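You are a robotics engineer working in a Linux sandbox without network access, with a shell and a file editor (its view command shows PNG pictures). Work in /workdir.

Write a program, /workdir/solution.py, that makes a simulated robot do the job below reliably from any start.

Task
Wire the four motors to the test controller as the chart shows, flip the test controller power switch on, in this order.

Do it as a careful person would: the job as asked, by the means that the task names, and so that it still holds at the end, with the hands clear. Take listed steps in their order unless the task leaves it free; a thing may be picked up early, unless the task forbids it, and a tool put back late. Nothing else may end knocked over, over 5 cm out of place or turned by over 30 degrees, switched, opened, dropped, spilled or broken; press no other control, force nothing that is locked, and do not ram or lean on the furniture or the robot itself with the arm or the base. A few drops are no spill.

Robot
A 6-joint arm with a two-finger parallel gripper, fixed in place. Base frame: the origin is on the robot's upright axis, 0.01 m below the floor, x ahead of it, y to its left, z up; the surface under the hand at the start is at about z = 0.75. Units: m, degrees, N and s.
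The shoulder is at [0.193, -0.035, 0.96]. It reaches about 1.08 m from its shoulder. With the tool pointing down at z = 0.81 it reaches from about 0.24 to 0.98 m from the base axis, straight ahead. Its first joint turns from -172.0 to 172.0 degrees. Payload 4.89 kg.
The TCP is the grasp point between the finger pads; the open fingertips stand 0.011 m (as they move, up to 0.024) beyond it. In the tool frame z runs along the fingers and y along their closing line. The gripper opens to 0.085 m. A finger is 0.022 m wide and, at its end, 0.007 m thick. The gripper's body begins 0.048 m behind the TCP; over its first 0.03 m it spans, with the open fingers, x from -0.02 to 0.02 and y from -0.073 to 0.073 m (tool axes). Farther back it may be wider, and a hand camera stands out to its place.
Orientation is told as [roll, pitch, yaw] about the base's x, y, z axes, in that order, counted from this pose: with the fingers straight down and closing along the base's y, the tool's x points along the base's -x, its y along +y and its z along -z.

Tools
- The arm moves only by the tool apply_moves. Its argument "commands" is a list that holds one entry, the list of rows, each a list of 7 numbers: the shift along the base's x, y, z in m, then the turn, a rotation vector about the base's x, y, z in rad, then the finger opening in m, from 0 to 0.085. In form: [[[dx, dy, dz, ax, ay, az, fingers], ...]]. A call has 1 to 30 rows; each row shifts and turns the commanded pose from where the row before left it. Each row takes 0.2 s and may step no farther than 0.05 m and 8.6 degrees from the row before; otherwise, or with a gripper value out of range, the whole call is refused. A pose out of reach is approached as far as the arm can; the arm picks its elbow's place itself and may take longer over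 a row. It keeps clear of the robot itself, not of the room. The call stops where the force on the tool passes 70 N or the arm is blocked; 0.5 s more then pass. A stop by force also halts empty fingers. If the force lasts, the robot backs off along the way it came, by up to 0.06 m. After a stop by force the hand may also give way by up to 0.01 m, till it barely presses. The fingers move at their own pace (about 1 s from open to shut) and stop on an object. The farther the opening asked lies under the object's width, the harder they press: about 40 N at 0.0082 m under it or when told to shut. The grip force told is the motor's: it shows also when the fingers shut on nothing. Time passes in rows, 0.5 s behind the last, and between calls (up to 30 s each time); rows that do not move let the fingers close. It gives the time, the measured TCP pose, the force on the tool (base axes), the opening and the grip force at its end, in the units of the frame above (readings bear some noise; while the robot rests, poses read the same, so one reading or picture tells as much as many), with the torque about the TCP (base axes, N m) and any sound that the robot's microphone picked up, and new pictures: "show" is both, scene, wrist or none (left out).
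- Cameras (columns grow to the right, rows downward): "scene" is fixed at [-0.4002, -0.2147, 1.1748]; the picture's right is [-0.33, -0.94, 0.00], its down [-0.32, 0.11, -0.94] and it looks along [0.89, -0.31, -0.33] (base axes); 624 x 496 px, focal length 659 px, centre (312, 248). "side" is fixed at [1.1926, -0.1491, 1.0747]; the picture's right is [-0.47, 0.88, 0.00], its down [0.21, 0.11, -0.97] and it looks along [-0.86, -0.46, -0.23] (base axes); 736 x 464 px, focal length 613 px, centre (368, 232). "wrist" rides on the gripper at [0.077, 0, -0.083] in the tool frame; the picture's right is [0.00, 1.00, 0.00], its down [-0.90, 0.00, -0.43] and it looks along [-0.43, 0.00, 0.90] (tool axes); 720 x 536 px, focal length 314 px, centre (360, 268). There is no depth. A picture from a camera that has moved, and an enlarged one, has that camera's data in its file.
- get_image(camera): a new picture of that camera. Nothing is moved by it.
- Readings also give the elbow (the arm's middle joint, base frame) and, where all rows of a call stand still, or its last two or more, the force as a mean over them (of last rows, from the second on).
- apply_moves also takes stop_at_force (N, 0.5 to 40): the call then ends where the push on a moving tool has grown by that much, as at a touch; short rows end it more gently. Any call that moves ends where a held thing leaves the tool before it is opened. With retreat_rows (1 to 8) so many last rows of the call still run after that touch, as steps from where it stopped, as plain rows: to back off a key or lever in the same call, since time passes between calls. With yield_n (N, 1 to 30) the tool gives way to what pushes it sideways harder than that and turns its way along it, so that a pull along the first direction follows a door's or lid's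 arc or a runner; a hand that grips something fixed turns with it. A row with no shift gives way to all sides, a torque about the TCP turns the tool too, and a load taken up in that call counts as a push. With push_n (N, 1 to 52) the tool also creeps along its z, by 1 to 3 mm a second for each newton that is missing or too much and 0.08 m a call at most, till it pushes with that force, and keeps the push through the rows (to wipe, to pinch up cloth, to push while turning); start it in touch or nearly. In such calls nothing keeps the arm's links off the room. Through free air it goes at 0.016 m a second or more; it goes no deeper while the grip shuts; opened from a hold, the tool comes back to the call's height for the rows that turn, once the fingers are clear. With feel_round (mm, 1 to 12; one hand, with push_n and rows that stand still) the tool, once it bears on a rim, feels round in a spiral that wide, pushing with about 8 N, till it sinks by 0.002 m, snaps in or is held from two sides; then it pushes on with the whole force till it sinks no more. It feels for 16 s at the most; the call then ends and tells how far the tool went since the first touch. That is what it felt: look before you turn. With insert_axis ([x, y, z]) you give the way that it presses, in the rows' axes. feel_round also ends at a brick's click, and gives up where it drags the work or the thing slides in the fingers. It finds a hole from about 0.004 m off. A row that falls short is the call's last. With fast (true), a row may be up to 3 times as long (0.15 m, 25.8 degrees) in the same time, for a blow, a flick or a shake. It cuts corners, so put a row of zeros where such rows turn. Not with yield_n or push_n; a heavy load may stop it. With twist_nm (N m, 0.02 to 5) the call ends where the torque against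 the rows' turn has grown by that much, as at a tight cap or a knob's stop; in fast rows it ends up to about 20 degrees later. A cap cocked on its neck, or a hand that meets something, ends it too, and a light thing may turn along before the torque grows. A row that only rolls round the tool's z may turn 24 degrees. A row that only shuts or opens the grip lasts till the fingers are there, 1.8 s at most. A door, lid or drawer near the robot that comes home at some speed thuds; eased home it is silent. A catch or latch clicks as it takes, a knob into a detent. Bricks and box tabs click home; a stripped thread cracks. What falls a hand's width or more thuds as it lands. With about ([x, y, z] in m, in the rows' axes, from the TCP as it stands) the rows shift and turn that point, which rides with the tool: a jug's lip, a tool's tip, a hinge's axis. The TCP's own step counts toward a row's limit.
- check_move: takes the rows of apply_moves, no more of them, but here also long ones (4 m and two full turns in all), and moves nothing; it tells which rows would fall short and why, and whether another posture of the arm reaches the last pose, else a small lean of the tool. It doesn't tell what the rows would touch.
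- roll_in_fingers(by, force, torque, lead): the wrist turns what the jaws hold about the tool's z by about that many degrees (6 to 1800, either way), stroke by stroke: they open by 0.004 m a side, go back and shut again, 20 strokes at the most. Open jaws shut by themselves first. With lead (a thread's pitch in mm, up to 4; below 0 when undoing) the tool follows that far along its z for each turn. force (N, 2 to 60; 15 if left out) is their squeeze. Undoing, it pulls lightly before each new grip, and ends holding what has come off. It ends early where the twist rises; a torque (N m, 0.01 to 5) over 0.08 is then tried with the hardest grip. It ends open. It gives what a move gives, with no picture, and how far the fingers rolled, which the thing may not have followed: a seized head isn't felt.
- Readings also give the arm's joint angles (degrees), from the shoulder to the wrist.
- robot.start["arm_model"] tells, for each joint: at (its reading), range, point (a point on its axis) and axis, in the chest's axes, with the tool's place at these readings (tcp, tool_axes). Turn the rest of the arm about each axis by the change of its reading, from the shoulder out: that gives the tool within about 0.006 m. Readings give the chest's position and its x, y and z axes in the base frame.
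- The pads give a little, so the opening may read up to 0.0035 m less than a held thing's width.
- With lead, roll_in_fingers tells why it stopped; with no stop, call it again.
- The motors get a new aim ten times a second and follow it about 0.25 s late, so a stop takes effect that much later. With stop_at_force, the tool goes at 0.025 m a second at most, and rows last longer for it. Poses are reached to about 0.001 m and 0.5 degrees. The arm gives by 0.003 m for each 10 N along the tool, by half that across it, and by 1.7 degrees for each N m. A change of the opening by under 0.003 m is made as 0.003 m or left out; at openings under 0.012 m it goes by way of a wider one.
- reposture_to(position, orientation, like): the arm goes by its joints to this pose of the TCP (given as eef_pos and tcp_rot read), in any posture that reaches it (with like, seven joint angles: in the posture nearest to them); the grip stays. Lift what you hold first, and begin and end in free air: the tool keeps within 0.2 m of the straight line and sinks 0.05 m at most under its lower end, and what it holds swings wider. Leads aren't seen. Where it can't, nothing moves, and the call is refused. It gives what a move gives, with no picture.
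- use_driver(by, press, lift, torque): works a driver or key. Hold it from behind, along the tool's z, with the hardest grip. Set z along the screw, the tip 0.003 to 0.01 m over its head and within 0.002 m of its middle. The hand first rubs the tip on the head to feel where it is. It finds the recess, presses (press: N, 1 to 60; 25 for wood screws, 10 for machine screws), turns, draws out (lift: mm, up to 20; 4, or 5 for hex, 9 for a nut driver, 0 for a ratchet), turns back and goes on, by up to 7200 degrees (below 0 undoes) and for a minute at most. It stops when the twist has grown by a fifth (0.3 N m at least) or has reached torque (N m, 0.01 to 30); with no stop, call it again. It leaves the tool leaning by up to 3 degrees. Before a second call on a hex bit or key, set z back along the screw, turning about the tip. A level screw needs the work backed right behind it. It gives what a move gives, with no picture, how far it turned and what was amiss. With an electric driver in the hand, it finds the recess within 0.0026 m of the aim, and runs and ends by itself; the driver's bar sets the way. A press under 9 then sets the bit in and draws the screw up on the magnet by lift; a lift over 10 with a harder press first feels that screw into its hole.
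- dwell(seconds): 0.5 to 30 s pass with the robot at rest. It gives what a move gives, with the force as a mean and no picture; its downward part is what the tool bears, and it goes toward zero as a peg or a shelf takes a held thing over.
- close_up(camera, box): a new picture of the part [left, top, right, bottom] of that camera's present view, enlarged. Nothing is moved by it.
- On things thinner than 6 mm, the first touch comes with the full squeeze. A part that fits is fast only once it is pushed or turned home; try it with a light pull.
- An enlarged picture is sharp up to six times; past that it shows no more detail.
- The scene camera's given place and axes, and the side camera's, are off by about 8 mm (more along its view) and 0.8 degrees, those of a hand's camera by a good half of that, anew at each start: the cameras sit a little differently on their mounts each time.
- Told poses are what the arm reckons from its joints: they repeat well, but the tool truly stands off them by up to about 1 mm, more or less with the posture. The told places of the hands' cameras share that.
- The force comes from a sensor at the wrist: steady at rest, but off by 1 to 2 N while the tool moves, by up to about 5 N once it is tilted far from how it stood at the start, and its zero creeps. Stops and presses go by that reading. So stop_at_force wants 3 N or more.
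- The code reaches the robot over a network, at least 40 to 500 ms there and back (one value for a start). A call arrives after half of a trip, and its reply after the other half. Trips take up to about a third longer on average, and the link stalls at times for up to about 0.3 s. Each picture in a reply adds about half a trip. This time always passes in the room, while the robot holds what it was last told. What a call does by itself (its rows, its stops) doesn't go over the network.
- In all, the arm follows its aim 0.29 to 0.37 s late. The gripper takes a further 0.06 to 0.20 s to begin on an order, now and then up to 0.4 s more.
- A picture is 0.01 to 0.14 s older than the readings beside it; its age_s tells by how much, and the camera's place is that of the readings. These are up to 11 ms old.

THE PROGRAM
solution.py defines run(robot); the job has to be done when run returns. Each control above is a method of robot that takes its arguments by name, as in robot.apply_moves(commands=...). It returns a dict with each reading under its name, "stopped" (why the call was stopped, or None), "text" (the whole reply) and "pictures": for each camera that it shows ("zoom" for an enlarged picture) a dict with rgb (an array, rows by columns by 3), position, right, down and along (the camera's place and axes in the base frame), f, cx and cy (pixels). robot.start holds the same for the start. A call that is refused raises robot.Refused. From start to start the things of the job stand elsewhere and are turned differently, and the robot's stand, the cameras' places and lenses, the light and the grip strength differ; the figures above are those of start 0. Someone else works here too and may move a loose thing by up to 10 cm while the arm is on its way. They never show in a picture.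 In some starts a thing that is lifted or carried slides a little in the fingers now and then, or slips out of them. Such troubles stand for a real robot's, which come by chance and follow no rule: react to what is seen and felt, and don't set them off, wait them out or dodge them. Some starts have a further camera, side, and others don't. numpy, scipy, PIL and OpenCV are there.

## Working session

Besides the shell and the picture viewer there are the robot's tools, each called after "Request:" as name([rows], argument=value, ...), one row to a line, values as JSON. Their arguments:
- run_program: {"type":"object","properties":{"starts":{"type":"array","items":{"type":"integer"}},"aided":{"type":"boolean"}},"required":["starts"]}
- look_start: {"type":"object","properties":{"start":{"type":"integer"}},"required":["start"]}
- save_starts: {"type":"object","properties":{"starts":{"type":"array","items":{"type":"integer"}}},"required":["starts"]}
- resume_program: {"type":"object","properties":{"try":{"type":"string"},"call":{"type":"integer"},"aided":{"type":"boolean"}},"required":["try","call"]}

Start 0 reads:
time: 0.0
eef_pos: [0.052, -0.5582, 1.0335]
tcp_rot: [-0.1, 0.0, 0.0]
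force: [0.0, 0.0, 0.0]
ft_torque: [0.0, 0.0, 0.0]
opening: 0.0851
grip_force: 0.0
joint angles: [-104.7, 8.6, 0.0, 96.9, 105.6, 90.0, -104.7]
elbow: [0.0511, -0.0639, 1.3801]
chest position: [-0.0, -0.0001, 0.9601]
chest axes: [[1.0, 0.0, 0.0], [0.0, 1.0, 0.0], [0.0, 0.0, 1.0]]
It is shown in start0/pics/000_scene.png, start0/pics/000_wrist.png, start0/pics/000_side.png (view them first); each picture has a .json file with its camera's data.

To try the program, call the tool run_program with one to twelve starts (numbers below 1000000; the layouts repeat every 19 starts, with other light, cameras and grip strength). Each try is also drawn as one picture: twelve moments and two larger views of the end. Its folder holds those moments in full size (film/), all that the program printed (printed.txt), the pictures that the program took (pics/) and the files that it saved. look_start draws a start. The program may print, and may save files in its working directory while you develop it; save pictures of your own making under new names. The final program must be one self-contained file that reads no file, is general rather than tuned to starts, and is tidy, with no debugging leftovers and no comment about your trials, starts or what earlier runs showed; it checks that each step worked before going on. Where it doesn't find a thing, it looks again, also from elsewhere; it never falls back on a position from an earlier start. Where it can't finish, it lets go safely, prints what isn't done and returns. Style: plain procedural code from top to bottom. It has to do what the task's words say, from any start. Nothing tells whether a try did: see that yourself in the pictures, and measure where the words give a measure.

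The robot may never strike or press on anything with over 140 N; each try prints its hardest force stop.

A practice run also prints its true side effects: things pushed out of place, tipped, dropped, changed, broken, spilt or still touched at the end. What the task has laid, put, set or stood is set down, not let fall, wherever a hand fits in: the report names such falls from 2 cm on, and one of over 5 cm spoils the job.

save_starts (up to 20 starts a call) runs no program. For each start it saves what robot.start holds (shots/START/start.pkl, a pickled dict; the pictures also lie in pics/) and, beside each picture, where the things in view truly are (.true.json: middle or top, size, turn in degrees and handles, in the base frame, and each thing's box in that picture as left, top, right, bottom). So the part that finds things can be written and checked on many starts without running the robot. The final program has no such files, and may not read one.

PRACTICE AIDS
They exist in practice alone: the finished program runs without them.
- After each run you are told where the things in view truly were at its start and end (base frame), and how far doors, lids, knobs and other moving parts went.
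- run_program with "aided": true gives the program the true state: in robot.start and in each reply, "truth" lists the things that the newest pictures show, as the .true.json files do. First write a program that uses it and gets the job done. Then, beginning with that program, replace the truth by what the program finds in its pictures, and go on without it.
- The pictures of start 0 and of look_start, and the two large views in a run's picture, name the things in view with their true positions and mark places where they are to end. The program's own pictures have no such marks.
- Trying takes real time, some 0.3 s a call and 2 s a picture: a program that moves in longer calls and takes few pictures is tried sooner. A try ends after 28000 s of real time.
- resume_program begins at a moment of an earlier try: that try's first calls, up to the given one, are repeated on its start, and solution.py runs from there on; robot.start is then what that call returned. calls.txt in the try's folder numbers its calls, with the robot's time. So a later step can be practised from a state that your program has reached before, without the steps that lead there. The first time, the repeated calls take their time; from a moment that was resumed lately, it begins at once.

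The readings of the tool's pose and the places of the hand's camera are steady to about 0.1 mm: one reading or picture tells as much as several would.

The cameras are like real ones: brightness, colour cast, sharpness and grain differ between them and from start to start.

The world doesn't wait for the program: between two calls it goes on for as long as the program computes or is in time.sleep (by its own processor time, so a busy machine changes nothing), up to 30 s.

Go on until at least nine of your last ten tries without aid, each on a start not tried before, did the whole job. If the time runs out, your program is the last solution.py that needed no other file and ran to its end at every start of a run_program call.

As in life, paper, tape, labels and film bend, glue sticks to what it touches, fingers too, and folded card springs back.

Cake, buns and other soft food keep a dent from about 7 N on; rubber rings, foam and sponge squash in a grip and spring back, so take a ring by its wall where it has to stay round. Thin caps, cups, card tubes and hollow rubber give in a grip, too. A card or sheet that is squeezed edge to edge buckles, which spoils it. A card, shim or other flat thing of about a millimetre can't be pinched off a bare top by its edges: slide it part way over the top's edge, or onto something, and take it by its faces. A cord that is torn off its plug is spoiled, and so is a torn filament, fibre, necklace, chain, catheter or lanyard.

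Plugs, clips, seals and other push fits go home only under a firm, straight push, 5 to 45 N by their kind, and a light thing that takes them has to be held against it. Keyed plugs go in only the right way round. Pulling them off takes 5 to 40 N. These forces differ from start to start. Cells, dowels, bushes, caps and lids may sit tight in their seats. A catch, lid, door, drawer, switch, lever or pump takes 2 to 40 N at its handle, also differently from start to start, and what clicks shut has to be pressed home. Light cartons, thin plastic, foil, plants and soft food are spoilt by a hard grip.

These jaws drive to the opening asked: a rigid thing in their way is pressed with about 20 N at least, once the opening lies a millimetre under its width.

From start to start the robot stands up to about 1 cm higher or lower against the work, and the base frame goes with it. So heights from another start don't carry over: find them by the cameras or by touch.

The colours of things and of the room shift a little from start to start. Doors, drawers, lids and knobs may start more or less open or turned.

```bash
cd /workdir && ls -laR . | head -50 && cat start0/pics/*.json; nproc; free -g; python3 -V
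```

```text
.:
total 16
drwxr-xr-x  4 agent agent 4096 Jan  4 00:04 .
drwxr-xr-x 22 root  root  4096 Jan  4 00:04 ..
drwxr-xr-x  2 agent agent 4096 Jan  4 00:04 pics
drwxr-xr-x  3 agent agent 4096 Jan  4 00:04 start0

./pics:
total 8
drwxr-xr-x 2 agent agent 4096 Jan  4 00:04 .
drwxr-xr-x 4 agent agent 4096 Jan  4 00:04 ..

./start0:
total 12
drwxr-xr-x 3 agent agent 4096 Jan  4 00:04 .
drwxr-xr-x 4 agent agent 4096 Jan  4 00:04 ..
drwxr-xr-x 2 agent agent 4096 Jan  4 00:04 pics

./start0/pics:
total 1296
drwxr-xr-x 2 agent agent   4096 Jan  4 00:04 .
drwxr-xr-x 3 agent agent   4096 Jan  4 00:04 ..
-rw-r--r-- 1 agent agent    201 Jan  1  1970 000_scene.json
-rw-r--r-- 1 agent agent 419210 Jan  1  1970 000_scene.png
-rw-r--r-- 1 agent agent    198 Jan  1  1970 000_side.json
-rw-r--r-- 1 agent agent 481845 Jan  1  1970 000_side.png
-rw-r--r-- 1 agent agent    199 Jan  1  1970 000_wrist.json
-rw-r--r-- 1 agent agent 399627 Jan  1  1970 000_wrist.png
{"position": [-0.4002, -0.2147, 1.1748], "right": [-0.3279, -0.9447, 0.0], "down": [-0.3152, 0.1094, -0.9427], "along": [0.8906, -0.3091, -0.3336], "f": 659.0, "cx": 312.0, "cy": 248.0, "age_s": 0.068}{"position": [1.1926, -0.1491, 1.0747], "right": [-0.4698, 0.8828, 0.0], "down": [0.2066, 0.1099, -0.9722], "along": [-0.8583, -0.4568, -0.234], "f": 612.8, "cx": 368.0, "cy": 232.0, "age_s": 0.068}{"position": [-0.0246, -0.5585, 1.1163], "right": [0.0009, 1.0, -0.0001], "down": [0.9031, -0.0008, 0.4294], "along": [0.4294, -0.0005, -0.9031], "f": 313.6, "cx": 360.0, "cy": 268.0, "age_s": 0.032}2
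               total        used        free      shared  buff/cache   available
Mem:               3           0           3           0           0           3
Swap:              0           0           0
Python 3.13.15
```

View /workdir/start0/pics/000_scene.png

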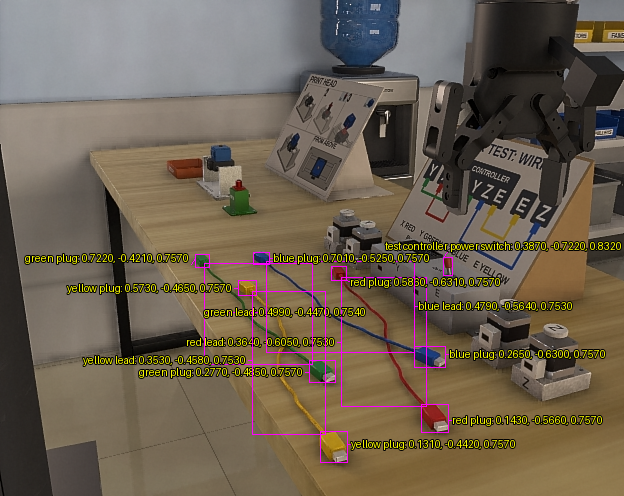

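View /workdir/start0/pics/000_wrist.png

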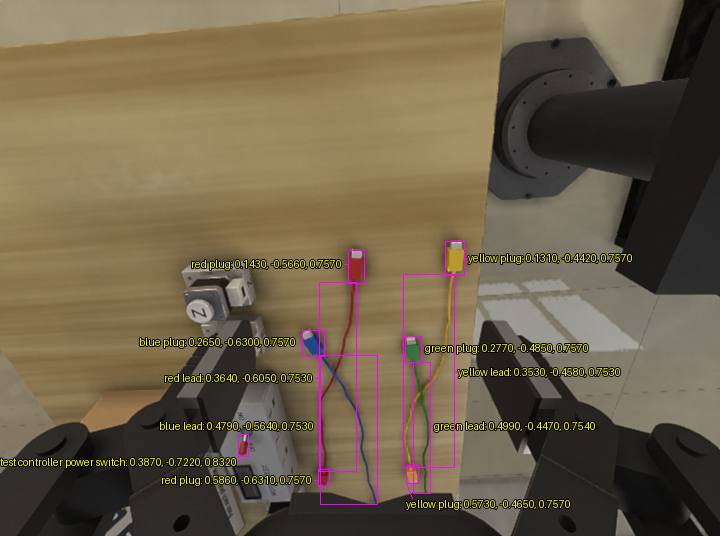

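View /workdir/start0/pics/000_side.png

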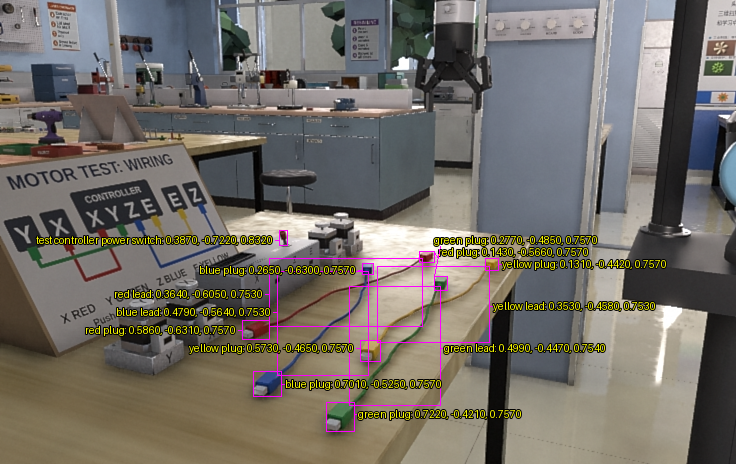

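Request:
save_starts(starts=[0,1,2,3,4,5,6,7,8,9,10,11,12,13,14,15,16,17,18])

```text
shots/0: start.pkl, pics/000_scene.true.json, pics/000_wrist.true.json, pics/000_side.true.json
shots/1: start.pkl, pics/000_scene.true.json, pics/000_wrist.true.json, pics/000_side.true.json
shots/2: start.pkl, pics/000_scene.true.json, pics/000_wrist.true.json, pics/000_side.true.json
shots/3: start.pkl, pics/000_scene.true.json, pics/000_wrist.true.json, pics/000_side.true.json
shots/4: start.pkl, pics/000_scene.true.json, pics/000_wrist.true.json, pics/000_side.true.json
shots/5: start.pkl, pics/000_scene.true.json, pics/000_wrist.true.json, pics/000_side.true.json
shots/6: start.pkl, pics/000_scene.true.json, pics/000_wrist.true.json, pics/000_side.true.json
shots/7: start.pkl, pics/000_scene.true.json, pics/000_wrist.true.json, pics/000_side.true.json
shots/8: start.pkl, pics/000_scene.true.json, pics/000_wrist.true.json, pics/000_side.true.json
shots/9: start.pkl, pics/000_scene.true.json, pics/000_wrist.true.json, pics/000_side.true.json
shots/10: start.pkl, pics/000_scene.true.json, pics/000_wrist.true.json, pics/000_side.true.json
shots/11: start.pkl, pics/000_scene.true.json, pics/000_wrist.true.json, pics/000_side.true.json
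shots/12: start.pkl, pics/000_scene.true.json, pics/000_wrist.true.json, pics/000_side.true.json
shots/13: start.pkl, pics/000_scene.true.json, pics/000_wrist.true.json, pics/000_side.true.json
shots/14: start.pkl, pics/000_scene.true.json, pics/000_wrist.true.json, pics/000_side.true.json
shots/15: start.pkl, pics/000_scene.true.json, pics/000_wrist.true.json, pics/000_side.true.json
shots/16: start.pkl, pics/000_scene.true.json, pics/000_wrist.true.json, pics/000_side.true.json
shots/17: start.pkl, pics/000_scene.true.json, pics/000_wrist.true.json, pics/000_side.true.json
shots/18: start.pkl, pics/000_scene.true.json, pics/000_wrist.true.json, pics/000_side.true.json
```

```bash
cd /workdir && ls -R shots/0 shots/1; cat shots/0/pics/*.true.json; python3 -c "
import pickle
d=pickle.load(open('shots/0/start.pkl','rb'))
for k,v in d.items():
    if k=='pictures':
        for c,p in v.items(): print(c,{a:(b if a!='rgb' else b.shape) for a,b in p.items()})
    else: print(k,v)
"; pip list 2>/dev/null; fc-list | head -30
```

```text
shots/0:
pics
start.pkl

shots/0/pics:
000_scene.json
000_scene.png
000_scene.true.json
000_side.json
000_side.png
000_side.true.json
000_wrist.json
000_wrist.png
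000_wrist.true.json

shots/1:
pics
start.pkl

shots/1/pics:
000_scene.json
000_scene.png
000_scene.true.json
000_side.json
000_side.png
000_side.true.json
000_wrist.json
000_wrist.png
000_wrist.true.json
{"time_s": 0.0, "things": [{"name": "red lead", "centre": [0.364, -0.605, 0.753], "corners": [[0.166, -0.568, 0.757], [0.562, -0.628, 0.757], [0.562, -0.628, 0.757], [0.166, -0.568, 0.757]], "top_z": 0.757, "box": [341, 277, 426, 406]}, {"name": "red plug", "centre": [0.586, -0.631, 0.757], "size": [0.018, 0.014, 0.037], "yaw": -97.0, "tilt": 90, "foot_top_z": [0.75, 0.764], "box": [331, 266, 346, 280]}, {"name": "red plug", "centre": [0.143, -0.566, 0.757], "size": [0.018, 0.014, 0.037], "yaw": 86.0, "tilt": 90, "foot_top_z": [0.75, 0.764], "box": [421, 404, 448, 432]}, {"name": "green lead", "centre": [0.499, -0.447, 0.754], "corners": [[0.3, -0.481, 0.757], [0.3, -0.481, 0.757], [0.699, -0.423, 0.757], [0.699, -0.423, 0.757]], "top_z": 0.757, "box": [204, 263, 312, 364]}, {"name": "green plug", "centre": [0.722, -0.421, 0.757], "size": [0.018, 0.014, 0.037], "yaw": -84.0, "tilt": 90, "foot_top_z": [0.75, 0.764], "box": [195, 254, 209, 267]}, {"name": "green plug", "centre": [0.277, -0.485, 0.757], "size": [0.018, 0.014, 0.037], "yaw": 102.0, "tilt": 90, "foot_top_z": [0.75, 0.764], "box": [309, 360, 335, 382]}, {"name": "blue lead", "centre": [0.479, -0.564, 0.753], "corners": [[0.286, -0.619, 0.758], [0.286, -0.619, 0.758], [0.677, -0.529, 0.757], [0.677, -0.529, 0.757]], "top_z": 0.758, "box": [266, 261, 414, 352]}, {"name": "blue plug", "centre": [0.701, -0.525, 0.757], "size": [0.018, 0.014, 0.037], "yaw": -80.0, "tilt": 90, "foot_top_z": [0.75, 0.764], "box": [253, 252, 269, 264]}, {"name": "blue plug", "centre": [0.265, -0.63, 0.757], "size": [0.018, 0.014, 0.037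], "yaw": 116.0, "tilt": 88, "foot_top_z": [0.75, 0.765], "box": [414, 346, 445, 367]}, {"name": "yellow lead", "centre": [0.353, -0.458, 0.753], "corners": [[0.155, -0.442, 0.757], [0.55, -0.47, 0.757], [0.55, -0.47, 0.757], [0.155, -0.442, 0.757]], "top_z": 0.757, "box": [252, 291, 325, 434]}, {"name": "yellow plug", "centre": [0.573, -0.465, 0.757], "size": [0.018, 0.014, 0.037], "yaw": -78.0, "tilt": 90, "foot_top_z": [0.75, 0.764], "box": [238, 280, 256, 295]}, {"name": "yellow plug", "centre": [0.131, -0.442, 0.757], "size": [0.018, 0.014, 0.037], "yaw": 92.0, "tilt": 90, "foot_top_z": [0.75, 0.764], "box": [320, 431, 347, 462]}, {"name": "test controller power switch", "centre": [0.387, -0.722, 0.832], "handles": [[0.388, -0.722, 0.833]], "moves": "turns", "axis": [0.08, -1.0, 0.0], "pivot": [0.38, -0.723, 0.814], "now": -22.0, "shut_open": [-22.0, 22.0], "box": [443, 257, 452, 275]}]}{"time_s": 0.0, "things": [{"name": "red lead", "centre": [0.364, -0.605, 0.753], "corners": [[0.166, -0.568, 0.757], [0.562, -0.628, 0.757], [0.562, -0.628, 0.757], [0.166, -0.568, 0.757]], "top_z": 0.757, "box": [269, 258, 422, 326]}, {"name": "red plug", "centre": [0.586, -0.631, 0.757], "size": [0.018, 0.014, 0.037], "yaw": -97.0, "tilt": 90, "foot_top_z": [0.75, 0.764], "box": [242, 320, 269, 339]}, {"name": "red plug", "centre": [0.143, -0.566, 0.757], "size": [0.018, 0.014, 0.037], "yaw": 86.0, "tilt": 90, "foot_top_z": [0.75, 0.764], "box": [419, 251, 434, 262]}, {"name": "green lead", "centre": [0.499, -0.447, 0.754], "corners": [[0.3, -0.481, 0.757], [0.3, -0.481, 0.757], [0.699, -0.423, 0.757], [0.699, -0.423, 0.757]], "top_z": 0.757, "box": [349, 286, 440, 405]}, {"name": "green plug", "centre": [0.722, -0.421, 0.757], "size": [0.018, 0.014, 0.037], "yaw": -84.0, "tilt":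 90, "foot_top_z": [0.75, 0.764], "box": [326, 402, 354, 431]}, {"name": "green plug", "centre": [0.277, -0.485, 0.757], "size": [0.018, 0.014, 0.037], "yaw": 102.0, "tilt": 90, "foot_top_z": [0.75, 0.764], "box": [434, 276, 447, 290]}, {"name": "blue lead", "centre": [0.479, -0.564, 0.753], "corners": [[0.286, -0.619, 0.758], [0.286, -0.619, 0.758], [0.677, -0.529, 0.757], [0.677, -0.529, 0.757]], "top_z": 0.758, "box": [277, 271, 368, 375]}, {"name": "blue plug", "centre": [0.701, -0.525, 0.757], "size": [0.018, 0.014, 0.037], "yaw": -80.0, "tilt": 90, "foot_top_z": [0.75, 0.764], "box": [253, 371, 281, 396]}, {"name": "blue plug", "centre": [0.265, -0.63, 0.757], "size": [0.018, 0.014, 0.037], "yaw": 116.0, "tilt": 88, "foot_top_z": [0.75, 0.765], "box": [362, 263, 373, 274]}, {"name": "yellow lead", "centre": [0.353, -0.458, 0.753], "corners": [[0.155, -0.442, 0.757], [0.55, -0.47, 0.757], [0.55, -0.47, 0.757], [0.155, -0.442, 0.757]], "top_z": 0.757, "box": [377, 266, 489, 342]}, {"name": "yellow plug", "centre": [0.573, -0.465, 0.757], "size": [0.018, 0.014, 0.037], "yaw": -78.0, "tilt": 90, "foot_top_z": [0.75, 0.764], "box": [360, 340, 380, 361]}, {"name": "yellow plug", "centre": [0.131, -0.442, 0.757], "size": [0.018, 0.014, 0.037], "yaw": 92.0, "tilt": 90, "foot_top_z": [0.75, 0.764], "box": [485, 258, 498, 270]}, {"name": "test controller power switch", "centre": [0.387, -0.722, 0.832], "handles": [[0.388, -0.722, 0.833]], "moves": "turns", "axis": [0.08, -1.0, 0.0], "pivot": [0.38, -0.723, 0.814], "now": -22.0, "shut_open": [-22.0, 22.0], "box": [279, 230, 287, 245]}]}{"time_s": 0.0, "things": [{"name": "red lead", "centre": [0.364, -0.605, 0.753], "corners": [[0.166, -0.568, 0.757], [0.562, -0.628, 0.757], [0.562, -0.628, 0.757], [0.166, -0.568, 0.757]], "top_z":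 0.757, "box": [319, 282, 356, 471]}, {"name": "red plug", "centre": [0.586, -0.631, 0.757], "size": [0.018, 0.014, 0.037], "yaw": -97.0, "tilt": 90, "foot_top_z": [0.75, 0.764], "box": [318, 469, 329, 486]}, {"name": "red plug", "centre": [0.143, -0.566, 0.757], "size": [0.018, 0.014, 0.037], "yaw": 86.0, "tilt": 90, "foot_top_z": [0.75, 0.764], "box": [348, 250, 364, 283]}, {"name": "green lead", "centre": [0.499, -0.447, 0.754], "corners": [[0.3, -0.481, 0.757], [0.3, -0.481, 0.757], [0.699, -0.423, 0.757], [0.699, -0.423, 0.757]], "top_z": 0.757, "box": [413, 362, 430, 493]}, {"name": "green plug", "centre": [0.722, -0.421, 0.757], "size": [0.018, 0.014, 0.037], "yaw": -84.0, "tilt": 90, "foot_top_z": [0.75, 0.764]}, {"name": "green plug", "centre": [0.277, -0.485, 0.757], "size": [0.018, 0.014, 0.037], "yaw": 102.0, "tilt": 90, "foot_top_z": [0.75, 0.764], "box": [405, 336, 421, 362]}, {"name": "blue lead", "centre": [0.479, -0.564, 0.753], "corners": [[0.286, -0.619, 0.758], [0.286, -0.619, 0.758], [0.677, -0.529, 0.757], [0.677, -0.529, 0.757]], "top_z": 0.758, "box": [320, 355, 377, 504]}, {"name": "blue plug", "centre": [0.701, -0.525, 0.757], "size": [0.018, 0.014, 0.037], "yaw": -80.0, "tilt": 90, "foot_top_z": [0.75, 0.764]}, {"name": "blue plug", "centre": [0.265, -0.63, 0.757], "size": [0.018, 0.014, 0.037], "yaw": 116.0, "tilt": 88, "foot_top_z": [0.75, 0.765], "box": [302, 330, 324, 356]}, {"name": "yellow lead", "centre": [0.353, -0.458, 0.753], "corners": [[0.155, -0.442, 0.757], [0.55, -0.47, 0.757], [0.55, -0.47, 0.757], [0.155, -0.442, 0.757]], "top_z": 0.757, "box": [403, 274, 454, 467]}, {"name": "yellow plug", "centre": [0.573, -0.465, 0.757], "size": [0.018, 0.014, 0.037], "yaw": -78.0, "tilt": 90, "foot_top_z": [0.75, 0.764], "box": [406, 465, 418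, 483]}, {"name": "yellow plug", "centre": [0.131, -0.442, 0.757], "size": [0.018, 0.014, 0.037], "yaw": 92.0, "tilt": 90, "foot_top_z": [0.75, 0.764], "box": [445, 241, 464, 275]}, {"name": "test controller power switch", "centre": [0.387, -0.722, 0.832], "handles": [[0.388, -0.722, 0.833]], "moves": "turns", "axis": [0.08, -1.0, 0.0], "pivot": [0.38, -0.723, 0.814], "now": -22.0, "shut_open": [-22.0, 22.0], "box": [238, 434, 248, 456]}]}stopped None
text time: 0.0
eef_pos: [0.052, -0.5582, 1.0335]
tcp_rot: [-0.1, 0.0, 0.0]
force: [0.0, 0.0, 0.0]
ft_torque: [0.0, 0.0, 0.0]
opening: 0.0851
grip_force: 0.0
joint angles: [-104.7, 8.6, 0.0, 96.9, 105.6, 90.0, -104.7]
elbow: [0.0511, -0.0639, 1.3801]
chest position: [-0.0, -0.0001, 0.9601]
chest axes: [[1.0, 0.0, 0.0], [0.0, 1.0, 0.0], [0.0, 0.0, 1.0]]
time 0.0
eef_pos [0.052, -0.5582, 1.0335]
tcp_rot [-0.1, 0.0, 0.0]
force [0.0, 0.0, 0.0]
ft_torque [0.0, 0.0, 0.0]
opening 0.0851
grip_force 0.0
joint angles [-104.7, 8.6, 0.0, 96.9, 105.6, 90.0, -104.7]
elbow [0.0511, -0.0639, 1.3801]
chest position [-0.0, -0.0001, 0.9601]
chest axes [[1.0, 0.0, 0.0], [0.0, 1.0, 0.0], [0.0, 0.0, 1.0]]
scene {'position': array([-0.4002, -0.2147,  1.1748]), 'right': array([-0.3279, -0.9447,  0.    ]), 'down': array([-0.3152,  0.1094, -0.9427]), 'along': array([ 0.8906, -0.3091, -0.3336]), 'f': 659.0, 'cx': 312.0, 'cy': 248.0, 'age_s': 0.068, 'rgb': (496, 624, 3)}
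wrist {'position': array([-0.0246, -0.5585,  1.1163]), 'right': array([ 9.e-04,  1.e+00, -1.e-04]), 'down': array([ 9.031e-01, -8.000e-04,  4.294e-01]), 'along': array([ 4.294e-01, -5.000e-04, -9.031e-01]), 'f': 313.6, 'cx': 360.0, 'cy': 268.0, 'age_s': 0.032, 'rgb': (536, 720, 3)}
side {'position': array([ 1.1926, -0.1491,  1.0747]), 'right': array([-0.4698,  0.8828,  0.    ]), 'down': array([ 0.2066,  0.1099, -0.9722]), 'along': array([-0.8583, -0.4568, -0.234 ]), 'f': 612.8, 'cx': 368.0, 'cy': 232.0, 'age_s': 0.068, 'rgb': (464, 736, 3)}
arm_model {'at': [-104.69, 8.65, 0.0, 96.85, 105.59, 90.02, -104.66], 'range': [[-170.0, 170.0], [-95.0, 112.0], [0.0, 0.0], [2.0, 164.0], [-66.0, 273.0], [-170.0, 170.0], [-175.0, 175.0]], 'point': [[0.06, 0.0, 0.0], [0.1935, -0.035, 0.0], [0.1935, -0.035, 0.0], [0.0506, -0.0636, 0.4202], [-0.0452, -0.429, 0.3154], [0.0776, -0.4612, 0.3154], [0.0522, -0.5581, 0.2155]], 'axis': [[0.0, 0.0, 1.0], [0.9673, -0.2536, 0.0], [0.0, 0.0, 0.0], [0.9673, -0.2536, 0.0], [-0.9673, 0.2536, 0.0], [0.2536, 0.9673, -0.0014], [-0.0007, -0.0013, -1.0]], 'slides': [False, False, False, False, False, False, False], 'tcp': [0.0521, -0.5582, 0.0735], 'tool_axes': [[-1.0, 0.0005, 0.0007], [0.0005, 1.0, -0.0013], [-0.0007, -0.0013, -1.0]]}bash: fc-list: command not found
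```

View /workdir/tmp/scene_0.png

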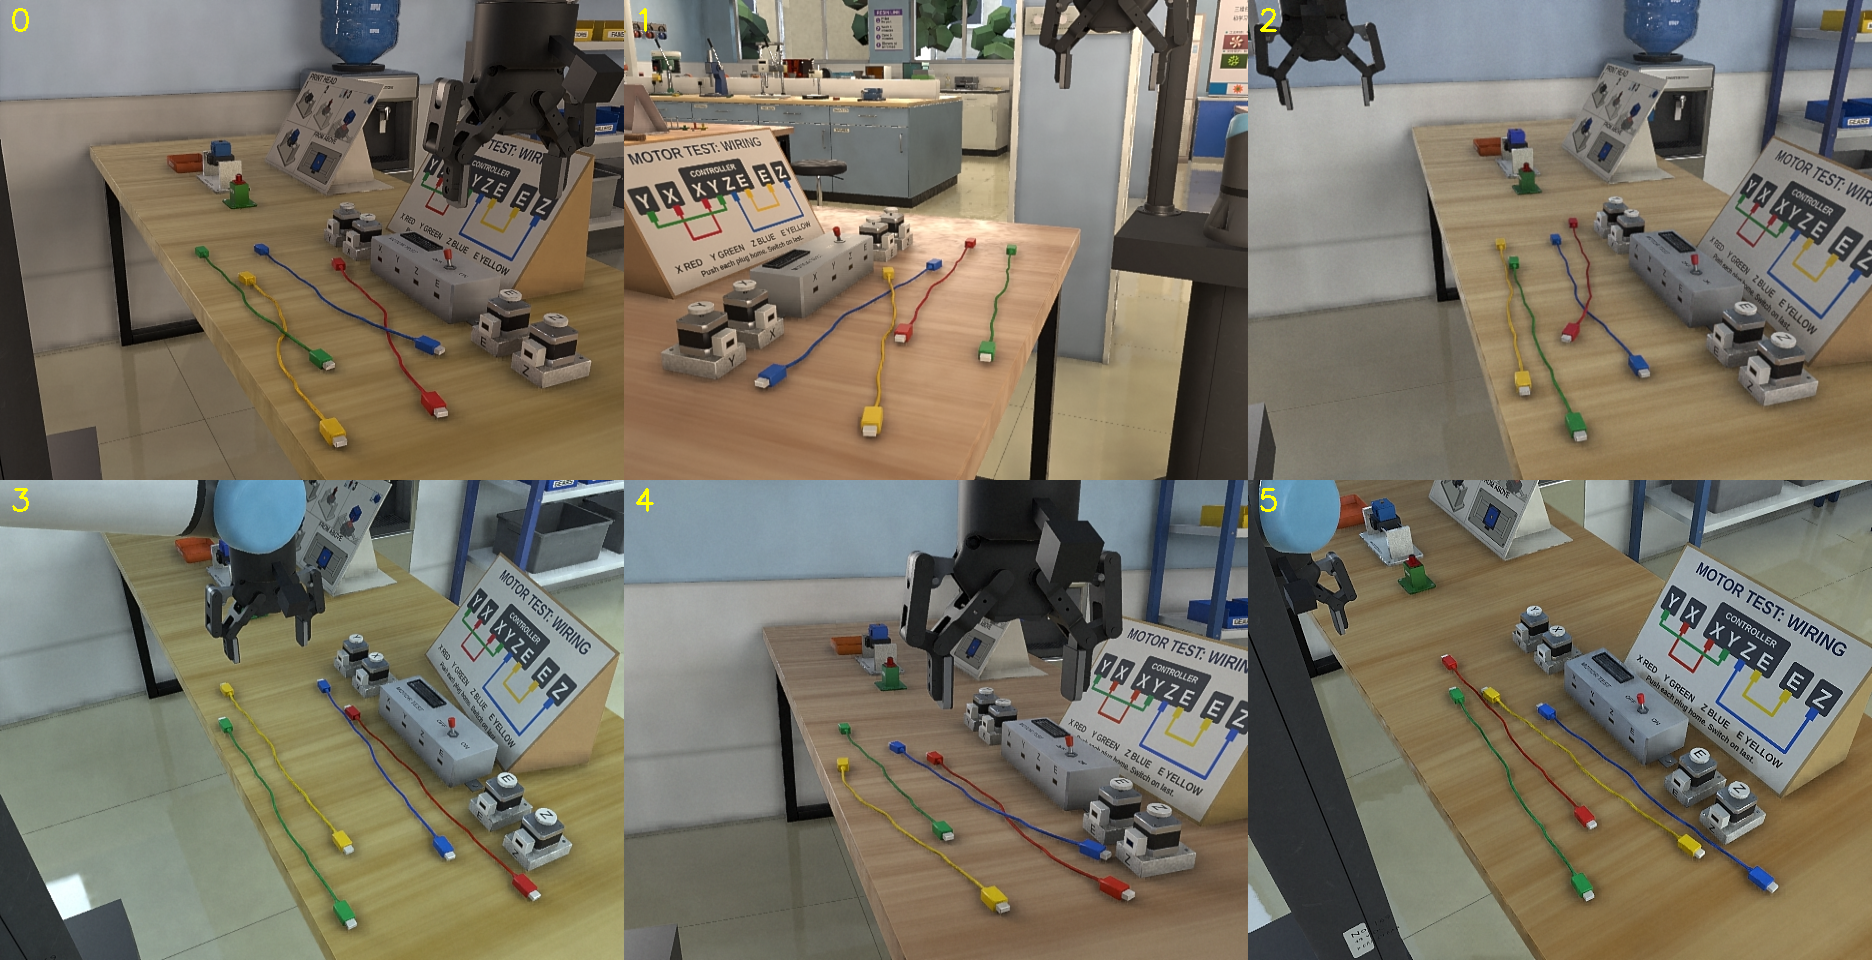

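View /workdir/tmp/scene_6.png

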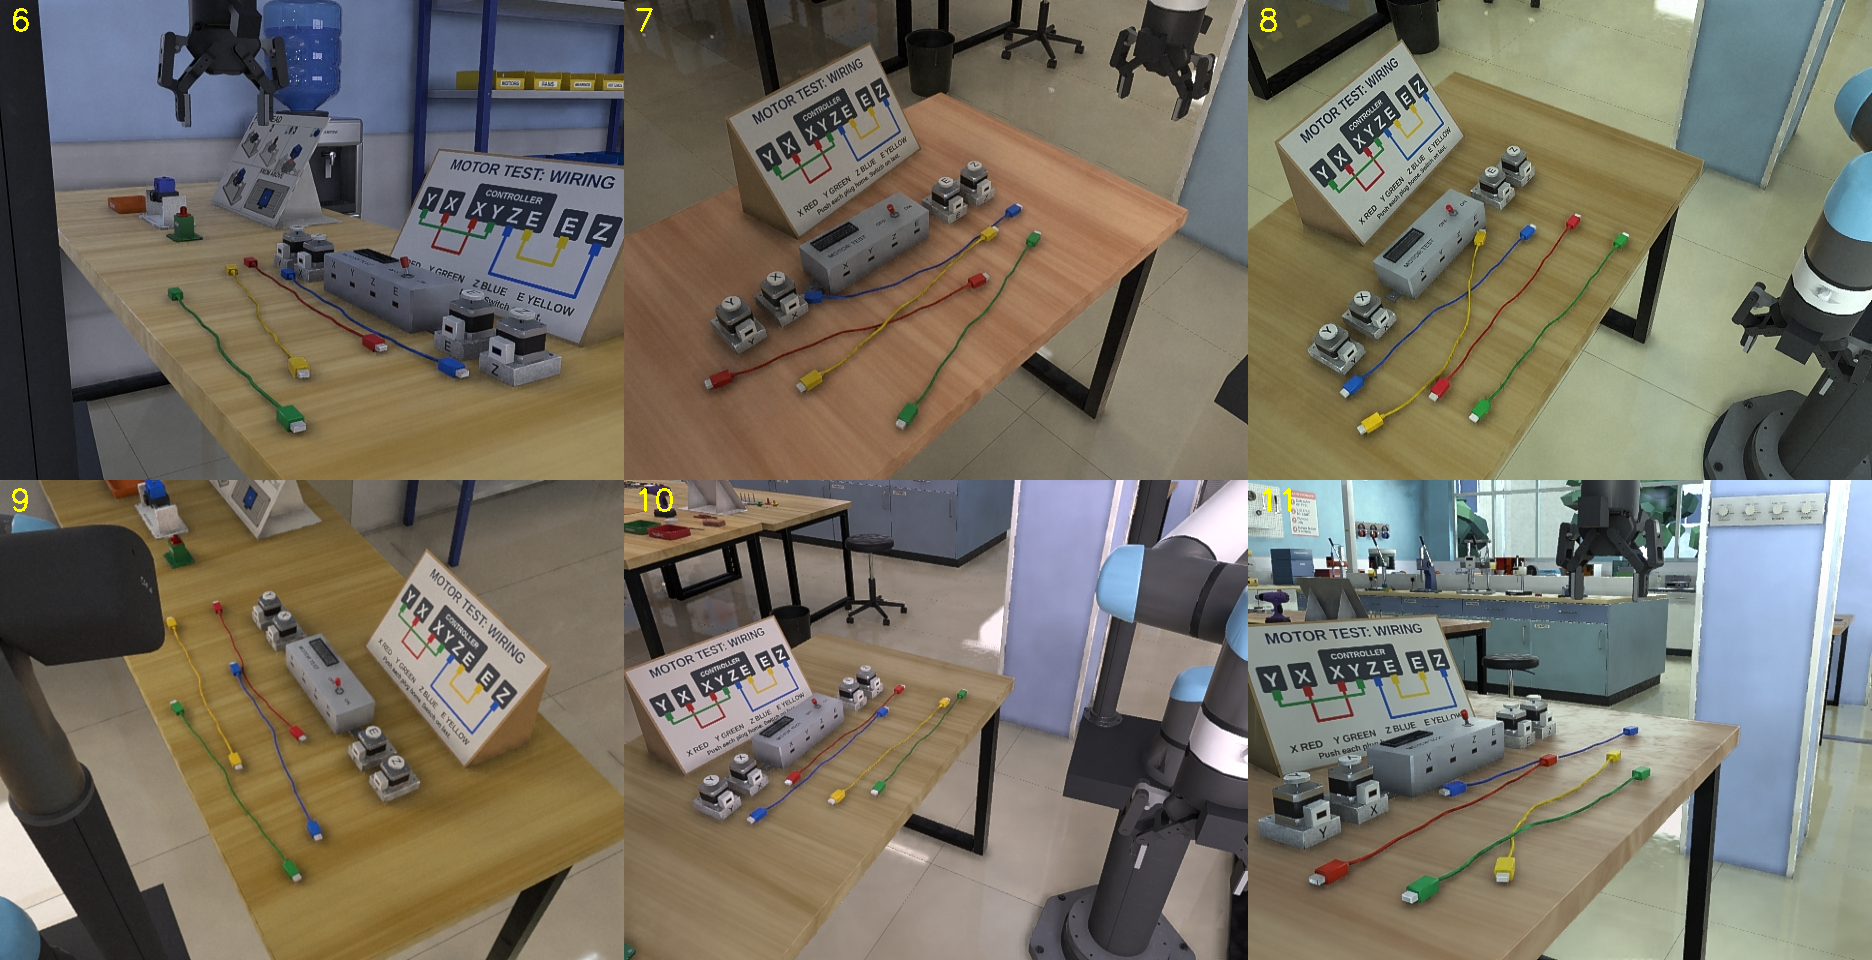

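View /workdir/tmp/scene_12.png

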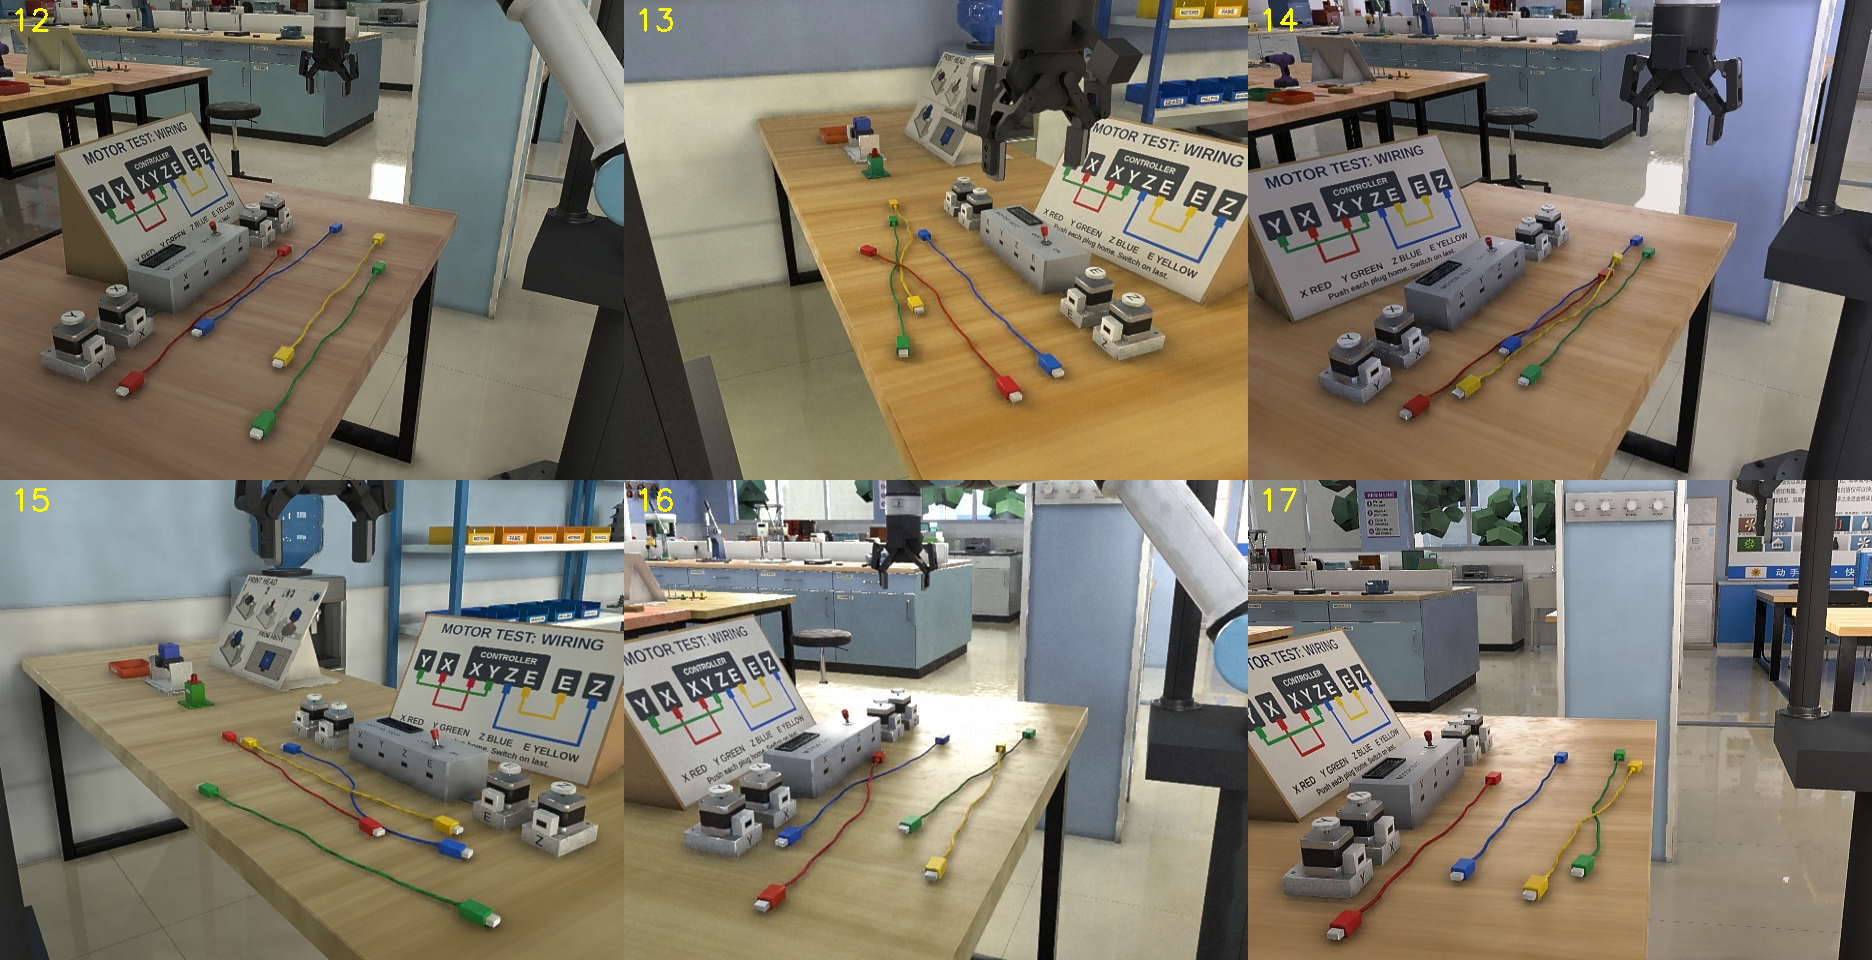

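```bash
cd /workdir; python3 -c "
import json,glob,numpy as np
for s in range(19):
    th={}
    for f in sorted(glob.glob(f'shots/{s}/pics/*.true.json')):
        for t in json.load(open(f))['things']:
            th[(t['name'],tuple(t.get('centre',t.get('top',[]))))]=t
    out=[]
    for (n,c),t in th.items():
        if 'switch' in n: print(s,'SW',t['pivot'],t['axis'],t['now'])
        elif 'plug' in n: out.append(f\"{n[0]}({c[0]:.2f},{c[1]:.2f},{c[2]:.3f},{t['yaw']:.0f},{t['tilt']})\")
        elif 'lead' not in n: out.append(n)
    print('   ',' '.join(out))
"
```

```text
0 SW [0.38, -0.723, 0.814] [0.08, -1.0, 0.0] -22.0
    r(0.59,-0.63,0.757,-97,90) r(0.14,-0.57,0.757,86,90) g(0.72,-0.42,0.757,-84,90) g(0.28,-0.48,0.757,102,90) b(0.70,-0.53,0.757,-80,90) b(0.27,-0.63,0.757,116,88) y(0.57,-0.47,0.757,-78,90) y(0.13,-0.44,0.757,92,90)
1 SW [0.457, -0.599, 0.813] [0.12, -0.99, 0.0] -22.0
    r(0.62,-0.39,0.756,-75,90) r(0.18,-0.48,0.756,102,90) g(0.62,-0.28,0.756,-74,90) g(0.19,-0.40,0.756,106,90) b(0.79,-0.47,0.756,-86,90) b(0.34,-0.48,0.756,88,90) y(0.81,-0.32,0.756,-65,90) y(0.42,-0.53,0.756,125,88)
2 SW [0.262, -0.804, 0.808] [-0.07, -1.0, 0.0] -22.0
    r(0.66,-0.76,0.751,-107,90) r(0.25,-0.59,0.751,48,88) g(0.51,-0.59,0.751,-102,90) g(0.06,-0.53,0.751,84,90) b(0.59,-0.69,0.751,-99,90) b(0.14,-0.65,0.751,85,90) y(0.60,-0.59,0.751,-101,90) y(0.16,-0.50,0.751,78,90)
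3 SW [0.237, -0.766, 0.804] [-0.02, -1.0, 0.0] -22.0
    r(0.43,-0.69,0.747,-89,90) r(-0.02,-0.70,0.747,92,90) g(0.50,-0.47,0.747,-90,90) g(0.05,-0.47,0.747,90,90) b(0.53,-0.68,0.747,-96,90) b(0.08,-0.65,0.747,85,90) y(0.61,-0.51,0.747,-88,90) y(0.15,-0.52,0.747,92,90)
4 SW [0.456, -0.728, 0.808] [0.08, -1.0, 0.0] -22.0
    r(0.63,-0.56,0.751,-75,90) r(0.19,-0.67,0.751,116,90) g(0.81,-0.43,0.751,-84,90) g(0.37,-0.51,0.751,100,90) b(0.69,-0.51,0.751,-71,90) b(0.28,-0.69,0.751,122,90) y(0.63,-0.41,0.751,-95,90) y(0.20,-0.53,0.751,103,90)
5 SW [0.219, -0.692, 0.795] [-0.02, -1.0, 0.0] -22.0
    r(0.58,-0.53,0.738,-91,90) r(0.13,-0.52,0.738,89,90) g(0.48,-0.49,0.738,-96,90) g(0.03,-0.45,0.738,84,90) b(0.36,-0.60,0.738,-84,90) b(-0.09,-0.65,0.738,96,90) y(0.45,-0.54,0.738,-82,90) y(0.00,-0.61,0.738,98,90)
6 SW [0.359, -0.662, 0.812] [0.1, -1.0, 0.0] -22.0
    r(0.73,-0.55,0.755,-88,90) r(0.28,-0.57,0.755,92,90) g(0.58,-0.38,0.755,-88,90) g(0.13,-0.40,0.755,92,90) b(0.62,-0.58,0.755,-91,90) b(0.17,-0.61,0.755,96,90) y(0.69,-0.50,0.755,-97,90) y(0.24,-0.45,0.755,83,90)
7 SW [0.275, -0.8, 0.802] [0.04, -1.0, 0.0] -22.0
    r(0.68,-0.72,0.745,-104,90) r(0.24,-0.62,0.745,81,90) g(0.51,-0.49,0.745,-72,90) g(0.08,-0.63,0.745,108,90) b(0.48,-0.78,0.745,-127,90) b(0.05,-0.71,0.745,93,90) y(0.58,-0.63,0.745,-90,90) y(0.13,-0.69,0.745,93,90)
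8 SW [0.33, -0.802, 0.803] [0.11, -0.99, 0.0] -22.0
    r(0.61,-0.58,0.746,-83,90) r(0.16,-0.64,0.746,97,90) g(0.60,-0.51,0.746,-87,90) g(0.15,-0.53,0.746,93,90) b(0.69,-0.70,0.746,-91,90) b(0.24,-0.69,0.746,92,90) y(0.72,-0.62,0.746,-105,90) y(0.31,-0.76,0.746,118,90)
9 SW [0.426, -0.651, 0.801] [0.04, -1.0, 0.0] -22.0
    r(0.85,-0.54,0.744,-95,90) r(0.40,-0.55,0.744,102,90) g(0.57,-0.36,0.744,-82,90) g(0.12,-0.42,0.744,98,90) b(0.63,-0.51,0.744,-93,90) b(0.18,-0.48,0.744,88,90) y(0.83,-0.43,0.744,-92,90) y(0.38,-0.41,0.744,88,90)
10 SW [0.126, -0.82, 0.806] [-0.12, -0.99, 0.0] -22.0
    r(0.33,-0.77,0.749,-93,90) r(-0.12,-0.71,0.749,83,90) g(0.29,-0.58,0.749,-95,90) g(-0.15,-0.54,0.749,85,90) b(0.46,-0.77,0.749,-103,90) b(0.01,-0.70,0.749,82,90) y(0.35,-0.65,0.749,-100,90) y(-0.09,-0.57,0.749,80,90)
11 SW [0.332, -0.794, 0.807] [0.08, -1.0, 0.0] -22.0
    r(0.71,-0.65,0.750,-85,90) r(0.26,-0.68,0.750,92,90) g(0.69,-0.55,0.750,-86,90) g(0.24,-0.53,0.750,87,90) b(0.46,-0.71,0.750,-97,90) b(0.01,-0.66,0.750,82,90) y(0.61,-0.51,0.750,-59,90) y(0.18,-0.61,0.750,101,90)
12 SW [0.369, -0.71, 0.814] [0.06, -1.0, 0.0] -22.0
    r(0.71,-0.60,0.757,-82,90) r(0.26,-0.63,0.757,94,90) g(0.69,-0.41,0.757,-86,90) g(0.24,-0.45,0.757,94,90) b(0.56,-0.60,0.757,-89,90) b(0.11,-0.60,0.757,89,90) y(0.57,-0.46,0.757,-85,90) y(0.12,-0.50,0.757,95,90)
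13 SW [0.226, -0.742, 0.795] [-0.12, -0.99, 0.0] -22.0
    r(0.45,-0.52,0.738,-69,88) r(0.01,-0.52,0.738,85,90) g(0.56,-0.62,0.738,-108,90) g(0.15,-0.45,0.738,67,90) b(0.47,-0.64,0.738,-96,90) b(0.02,-0.59,0.738,84,90) y(0.65,-0.66,0.738,-102,90) y(0.23,-0.51,0.738,80,90)
14 SW [0.424, -0.626, 0.801] [0.08, -1.0, 0.0] -22.0
    r(0.75,-0.50,0.743,-92,90) r(0.31,-0.46,0.743,90,90) g(0.63,-0.41,0.743,-87,90) g(0.18,-0.43,0.743,94,90) b(0.59,-0.47,0.744,-88,88) b(0.14,-0.48,0.743,90,90) y(0.69,-0.47,0.743,-95,90) y(0.24,-0.47,0.748,104,82)
15 SW [0.264, -0.788, 0.809] [0.03, -1.0, 0.0] -22.0
    r(0.65,-0.62,0.752,-90,90) r(0.19,-0.62,0.752,89,90) g(0.43,-0.49,0.752,-77,90) g(-0.01,-0.59,0.752,103,90) b(0.52,-0.68,0.752,-74,90) b(0.09,-0.66,0.752,112,90) y(0.59,-0.64,0.752,-81,90) y(0.14,-0.70,0.752,96,90)
16 SW [0.241, -0.693, 0.807] [-0.03, -1.0, 0.0] -22.0
    r(0.67,-0.58,0.750,-90,90) r(0.23,-0.64,0.750,102,89) g(0.46,-0.50,0.750,-100,90) g(0.02,-0.43,0.750,80,90) b(0.54,-0.63,0.750,-92,90) b(0.10,-0.57,0.750,84,90) y(0.56,-0.43,0.750,-88,90) y(0.11,-0.46,0.750,101,88)
17 SW [0.267, -0.762, 0.809] [0.04, -1.0, 0.0] -22.0
    r(0.68,-0.69,0.752,-92,90) r(0.23,-0.67,0.752,88,90) g(0.52,-0.49,0.752,-100,90) g(0.07,-0.49,0.752,90,90) b(0.55,-0.62,0.752,-94,90) b(0.10,-0.59,0.752,86,90) y(0.58,-0.53,0.752,-98,90) y(0.14,-0.46,0.752,81,90)
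18 SW [0.186, -0.726, 0.81] [-0.05, -1.0, 0.0] -22.0
    r(0.62,-0.62,0.753,-87,90) r(0.17,-0.68,0.753,105,90) g(0.38,-0.57,0.753,-111,90) g(-0.07,-0.57,0.753,100,90) b(0.54,-0.65,0.754,-115,88) b(0.11,-0.63,0.753,119,90) y(0.58,-0.48,0.753,-87,90) y(0.13,-0.50,0.753,93,90)
```

```bash
cd /workdir && cat > solution.py <<'EOF'
import numpy as np, pickle
from scipy.spatial.transform import Rotation as Rot

R0 = np.diag([-1.0, 1.0, -1.0])
S = {}
LOG = []

def rot_of(r):
    return Rot.from_euler('xyz', r['tcp_rot'], degrees=True).as_matrix() @ R0

def tool_rot(yaw, pitch=0.0):
    return Rot.from_euler('yz', [pitch, yaw], degrees=True).as_matrix() @ R0

def go(robot, p, R, f, **kw):
    r = S['r']
    d = np.array(p) - r['eef_pos']
    w = Rot.from_matrix(R @ rot_of(r).T).as_rotvec()
    n = int(max(1, np.ceil(np.linalg.norm(d) / 0.04), np.ceil(np.degrees(np.linalg.norm(w)) / 8)))
    rows = [[*(d / n), *(w / n), f]] * n
    S['r'] = robot.apply_moves(commands=[[[float(v) for v in x] for x in rows]], **kw)
    print('want', np.round(p, 4), S['r']['text'].replace('\n', ' | '))
    return S['r']

def snap(robot, box=None):
    r = robot.get_image(camera='wrist') if box is None else robot.close_up(camera='wrist', box=box)
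    LOG.append((dict(S['r']), r))
    print({k: v for k, v in r.items() if k not in ('pictures', 'truth')}, {c: {a: (b if a != 'rgb' else b.shape) for a, b in p.items()} for c, p in r['pictures'].items()})

def run(robot):
    S['r'] = robot.start
    go(robot, [0.42, -0.58, 1.08], tool_rot(-90), 0.085); snap(robot)
    go(robot, [0.42, -0.58, 1.08], tool_rot(-90, 25), 0.085); snap(robot)
    go(robot, [0.42, -0.58, 0.9], tool_rot(-85.4), 0.085); snap(robot)
    go(robot, [0.42, -0.62, 0.80], tool_rot(-85.4), 0.085); snap(robot)
    snap(robot, [180, 60, 540, 328])
    go(robot, [0.24, -0.64, 0.80], tool_rot(-85.4), 0.085); snap(robot)
    snap(robot, [180, 60, 540, 328])
    go(robot, [0.62, -0.61, 0.80], tool_rot(-85.4), 0.085); snap(robot)
    snap(robot, [180, 60, 540, 328])
    go(robot, [0.586, -0.631, 0.80], tool_rot(-7), 0.04); snap(robot)
    snap(robot, [270, 220, 450, 354])
    go(robot, [0.61, -0.634, 0.80], tool_rot(-100), 0.04); snap(robot)
    go(robot, [0.65, -0.639, 0.785], tool_rot(-187), 0.04); snap(robot)
    snap(robot, [270, 100, 450, 234])
    go(robot, [0.65, -0.639, 0.85], tool_rot(-187), 0.0); snap(robot)
    pickle.dump(LOG, open('log.pkl', 'wb'))
EOF
```

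```text
(no output)
```

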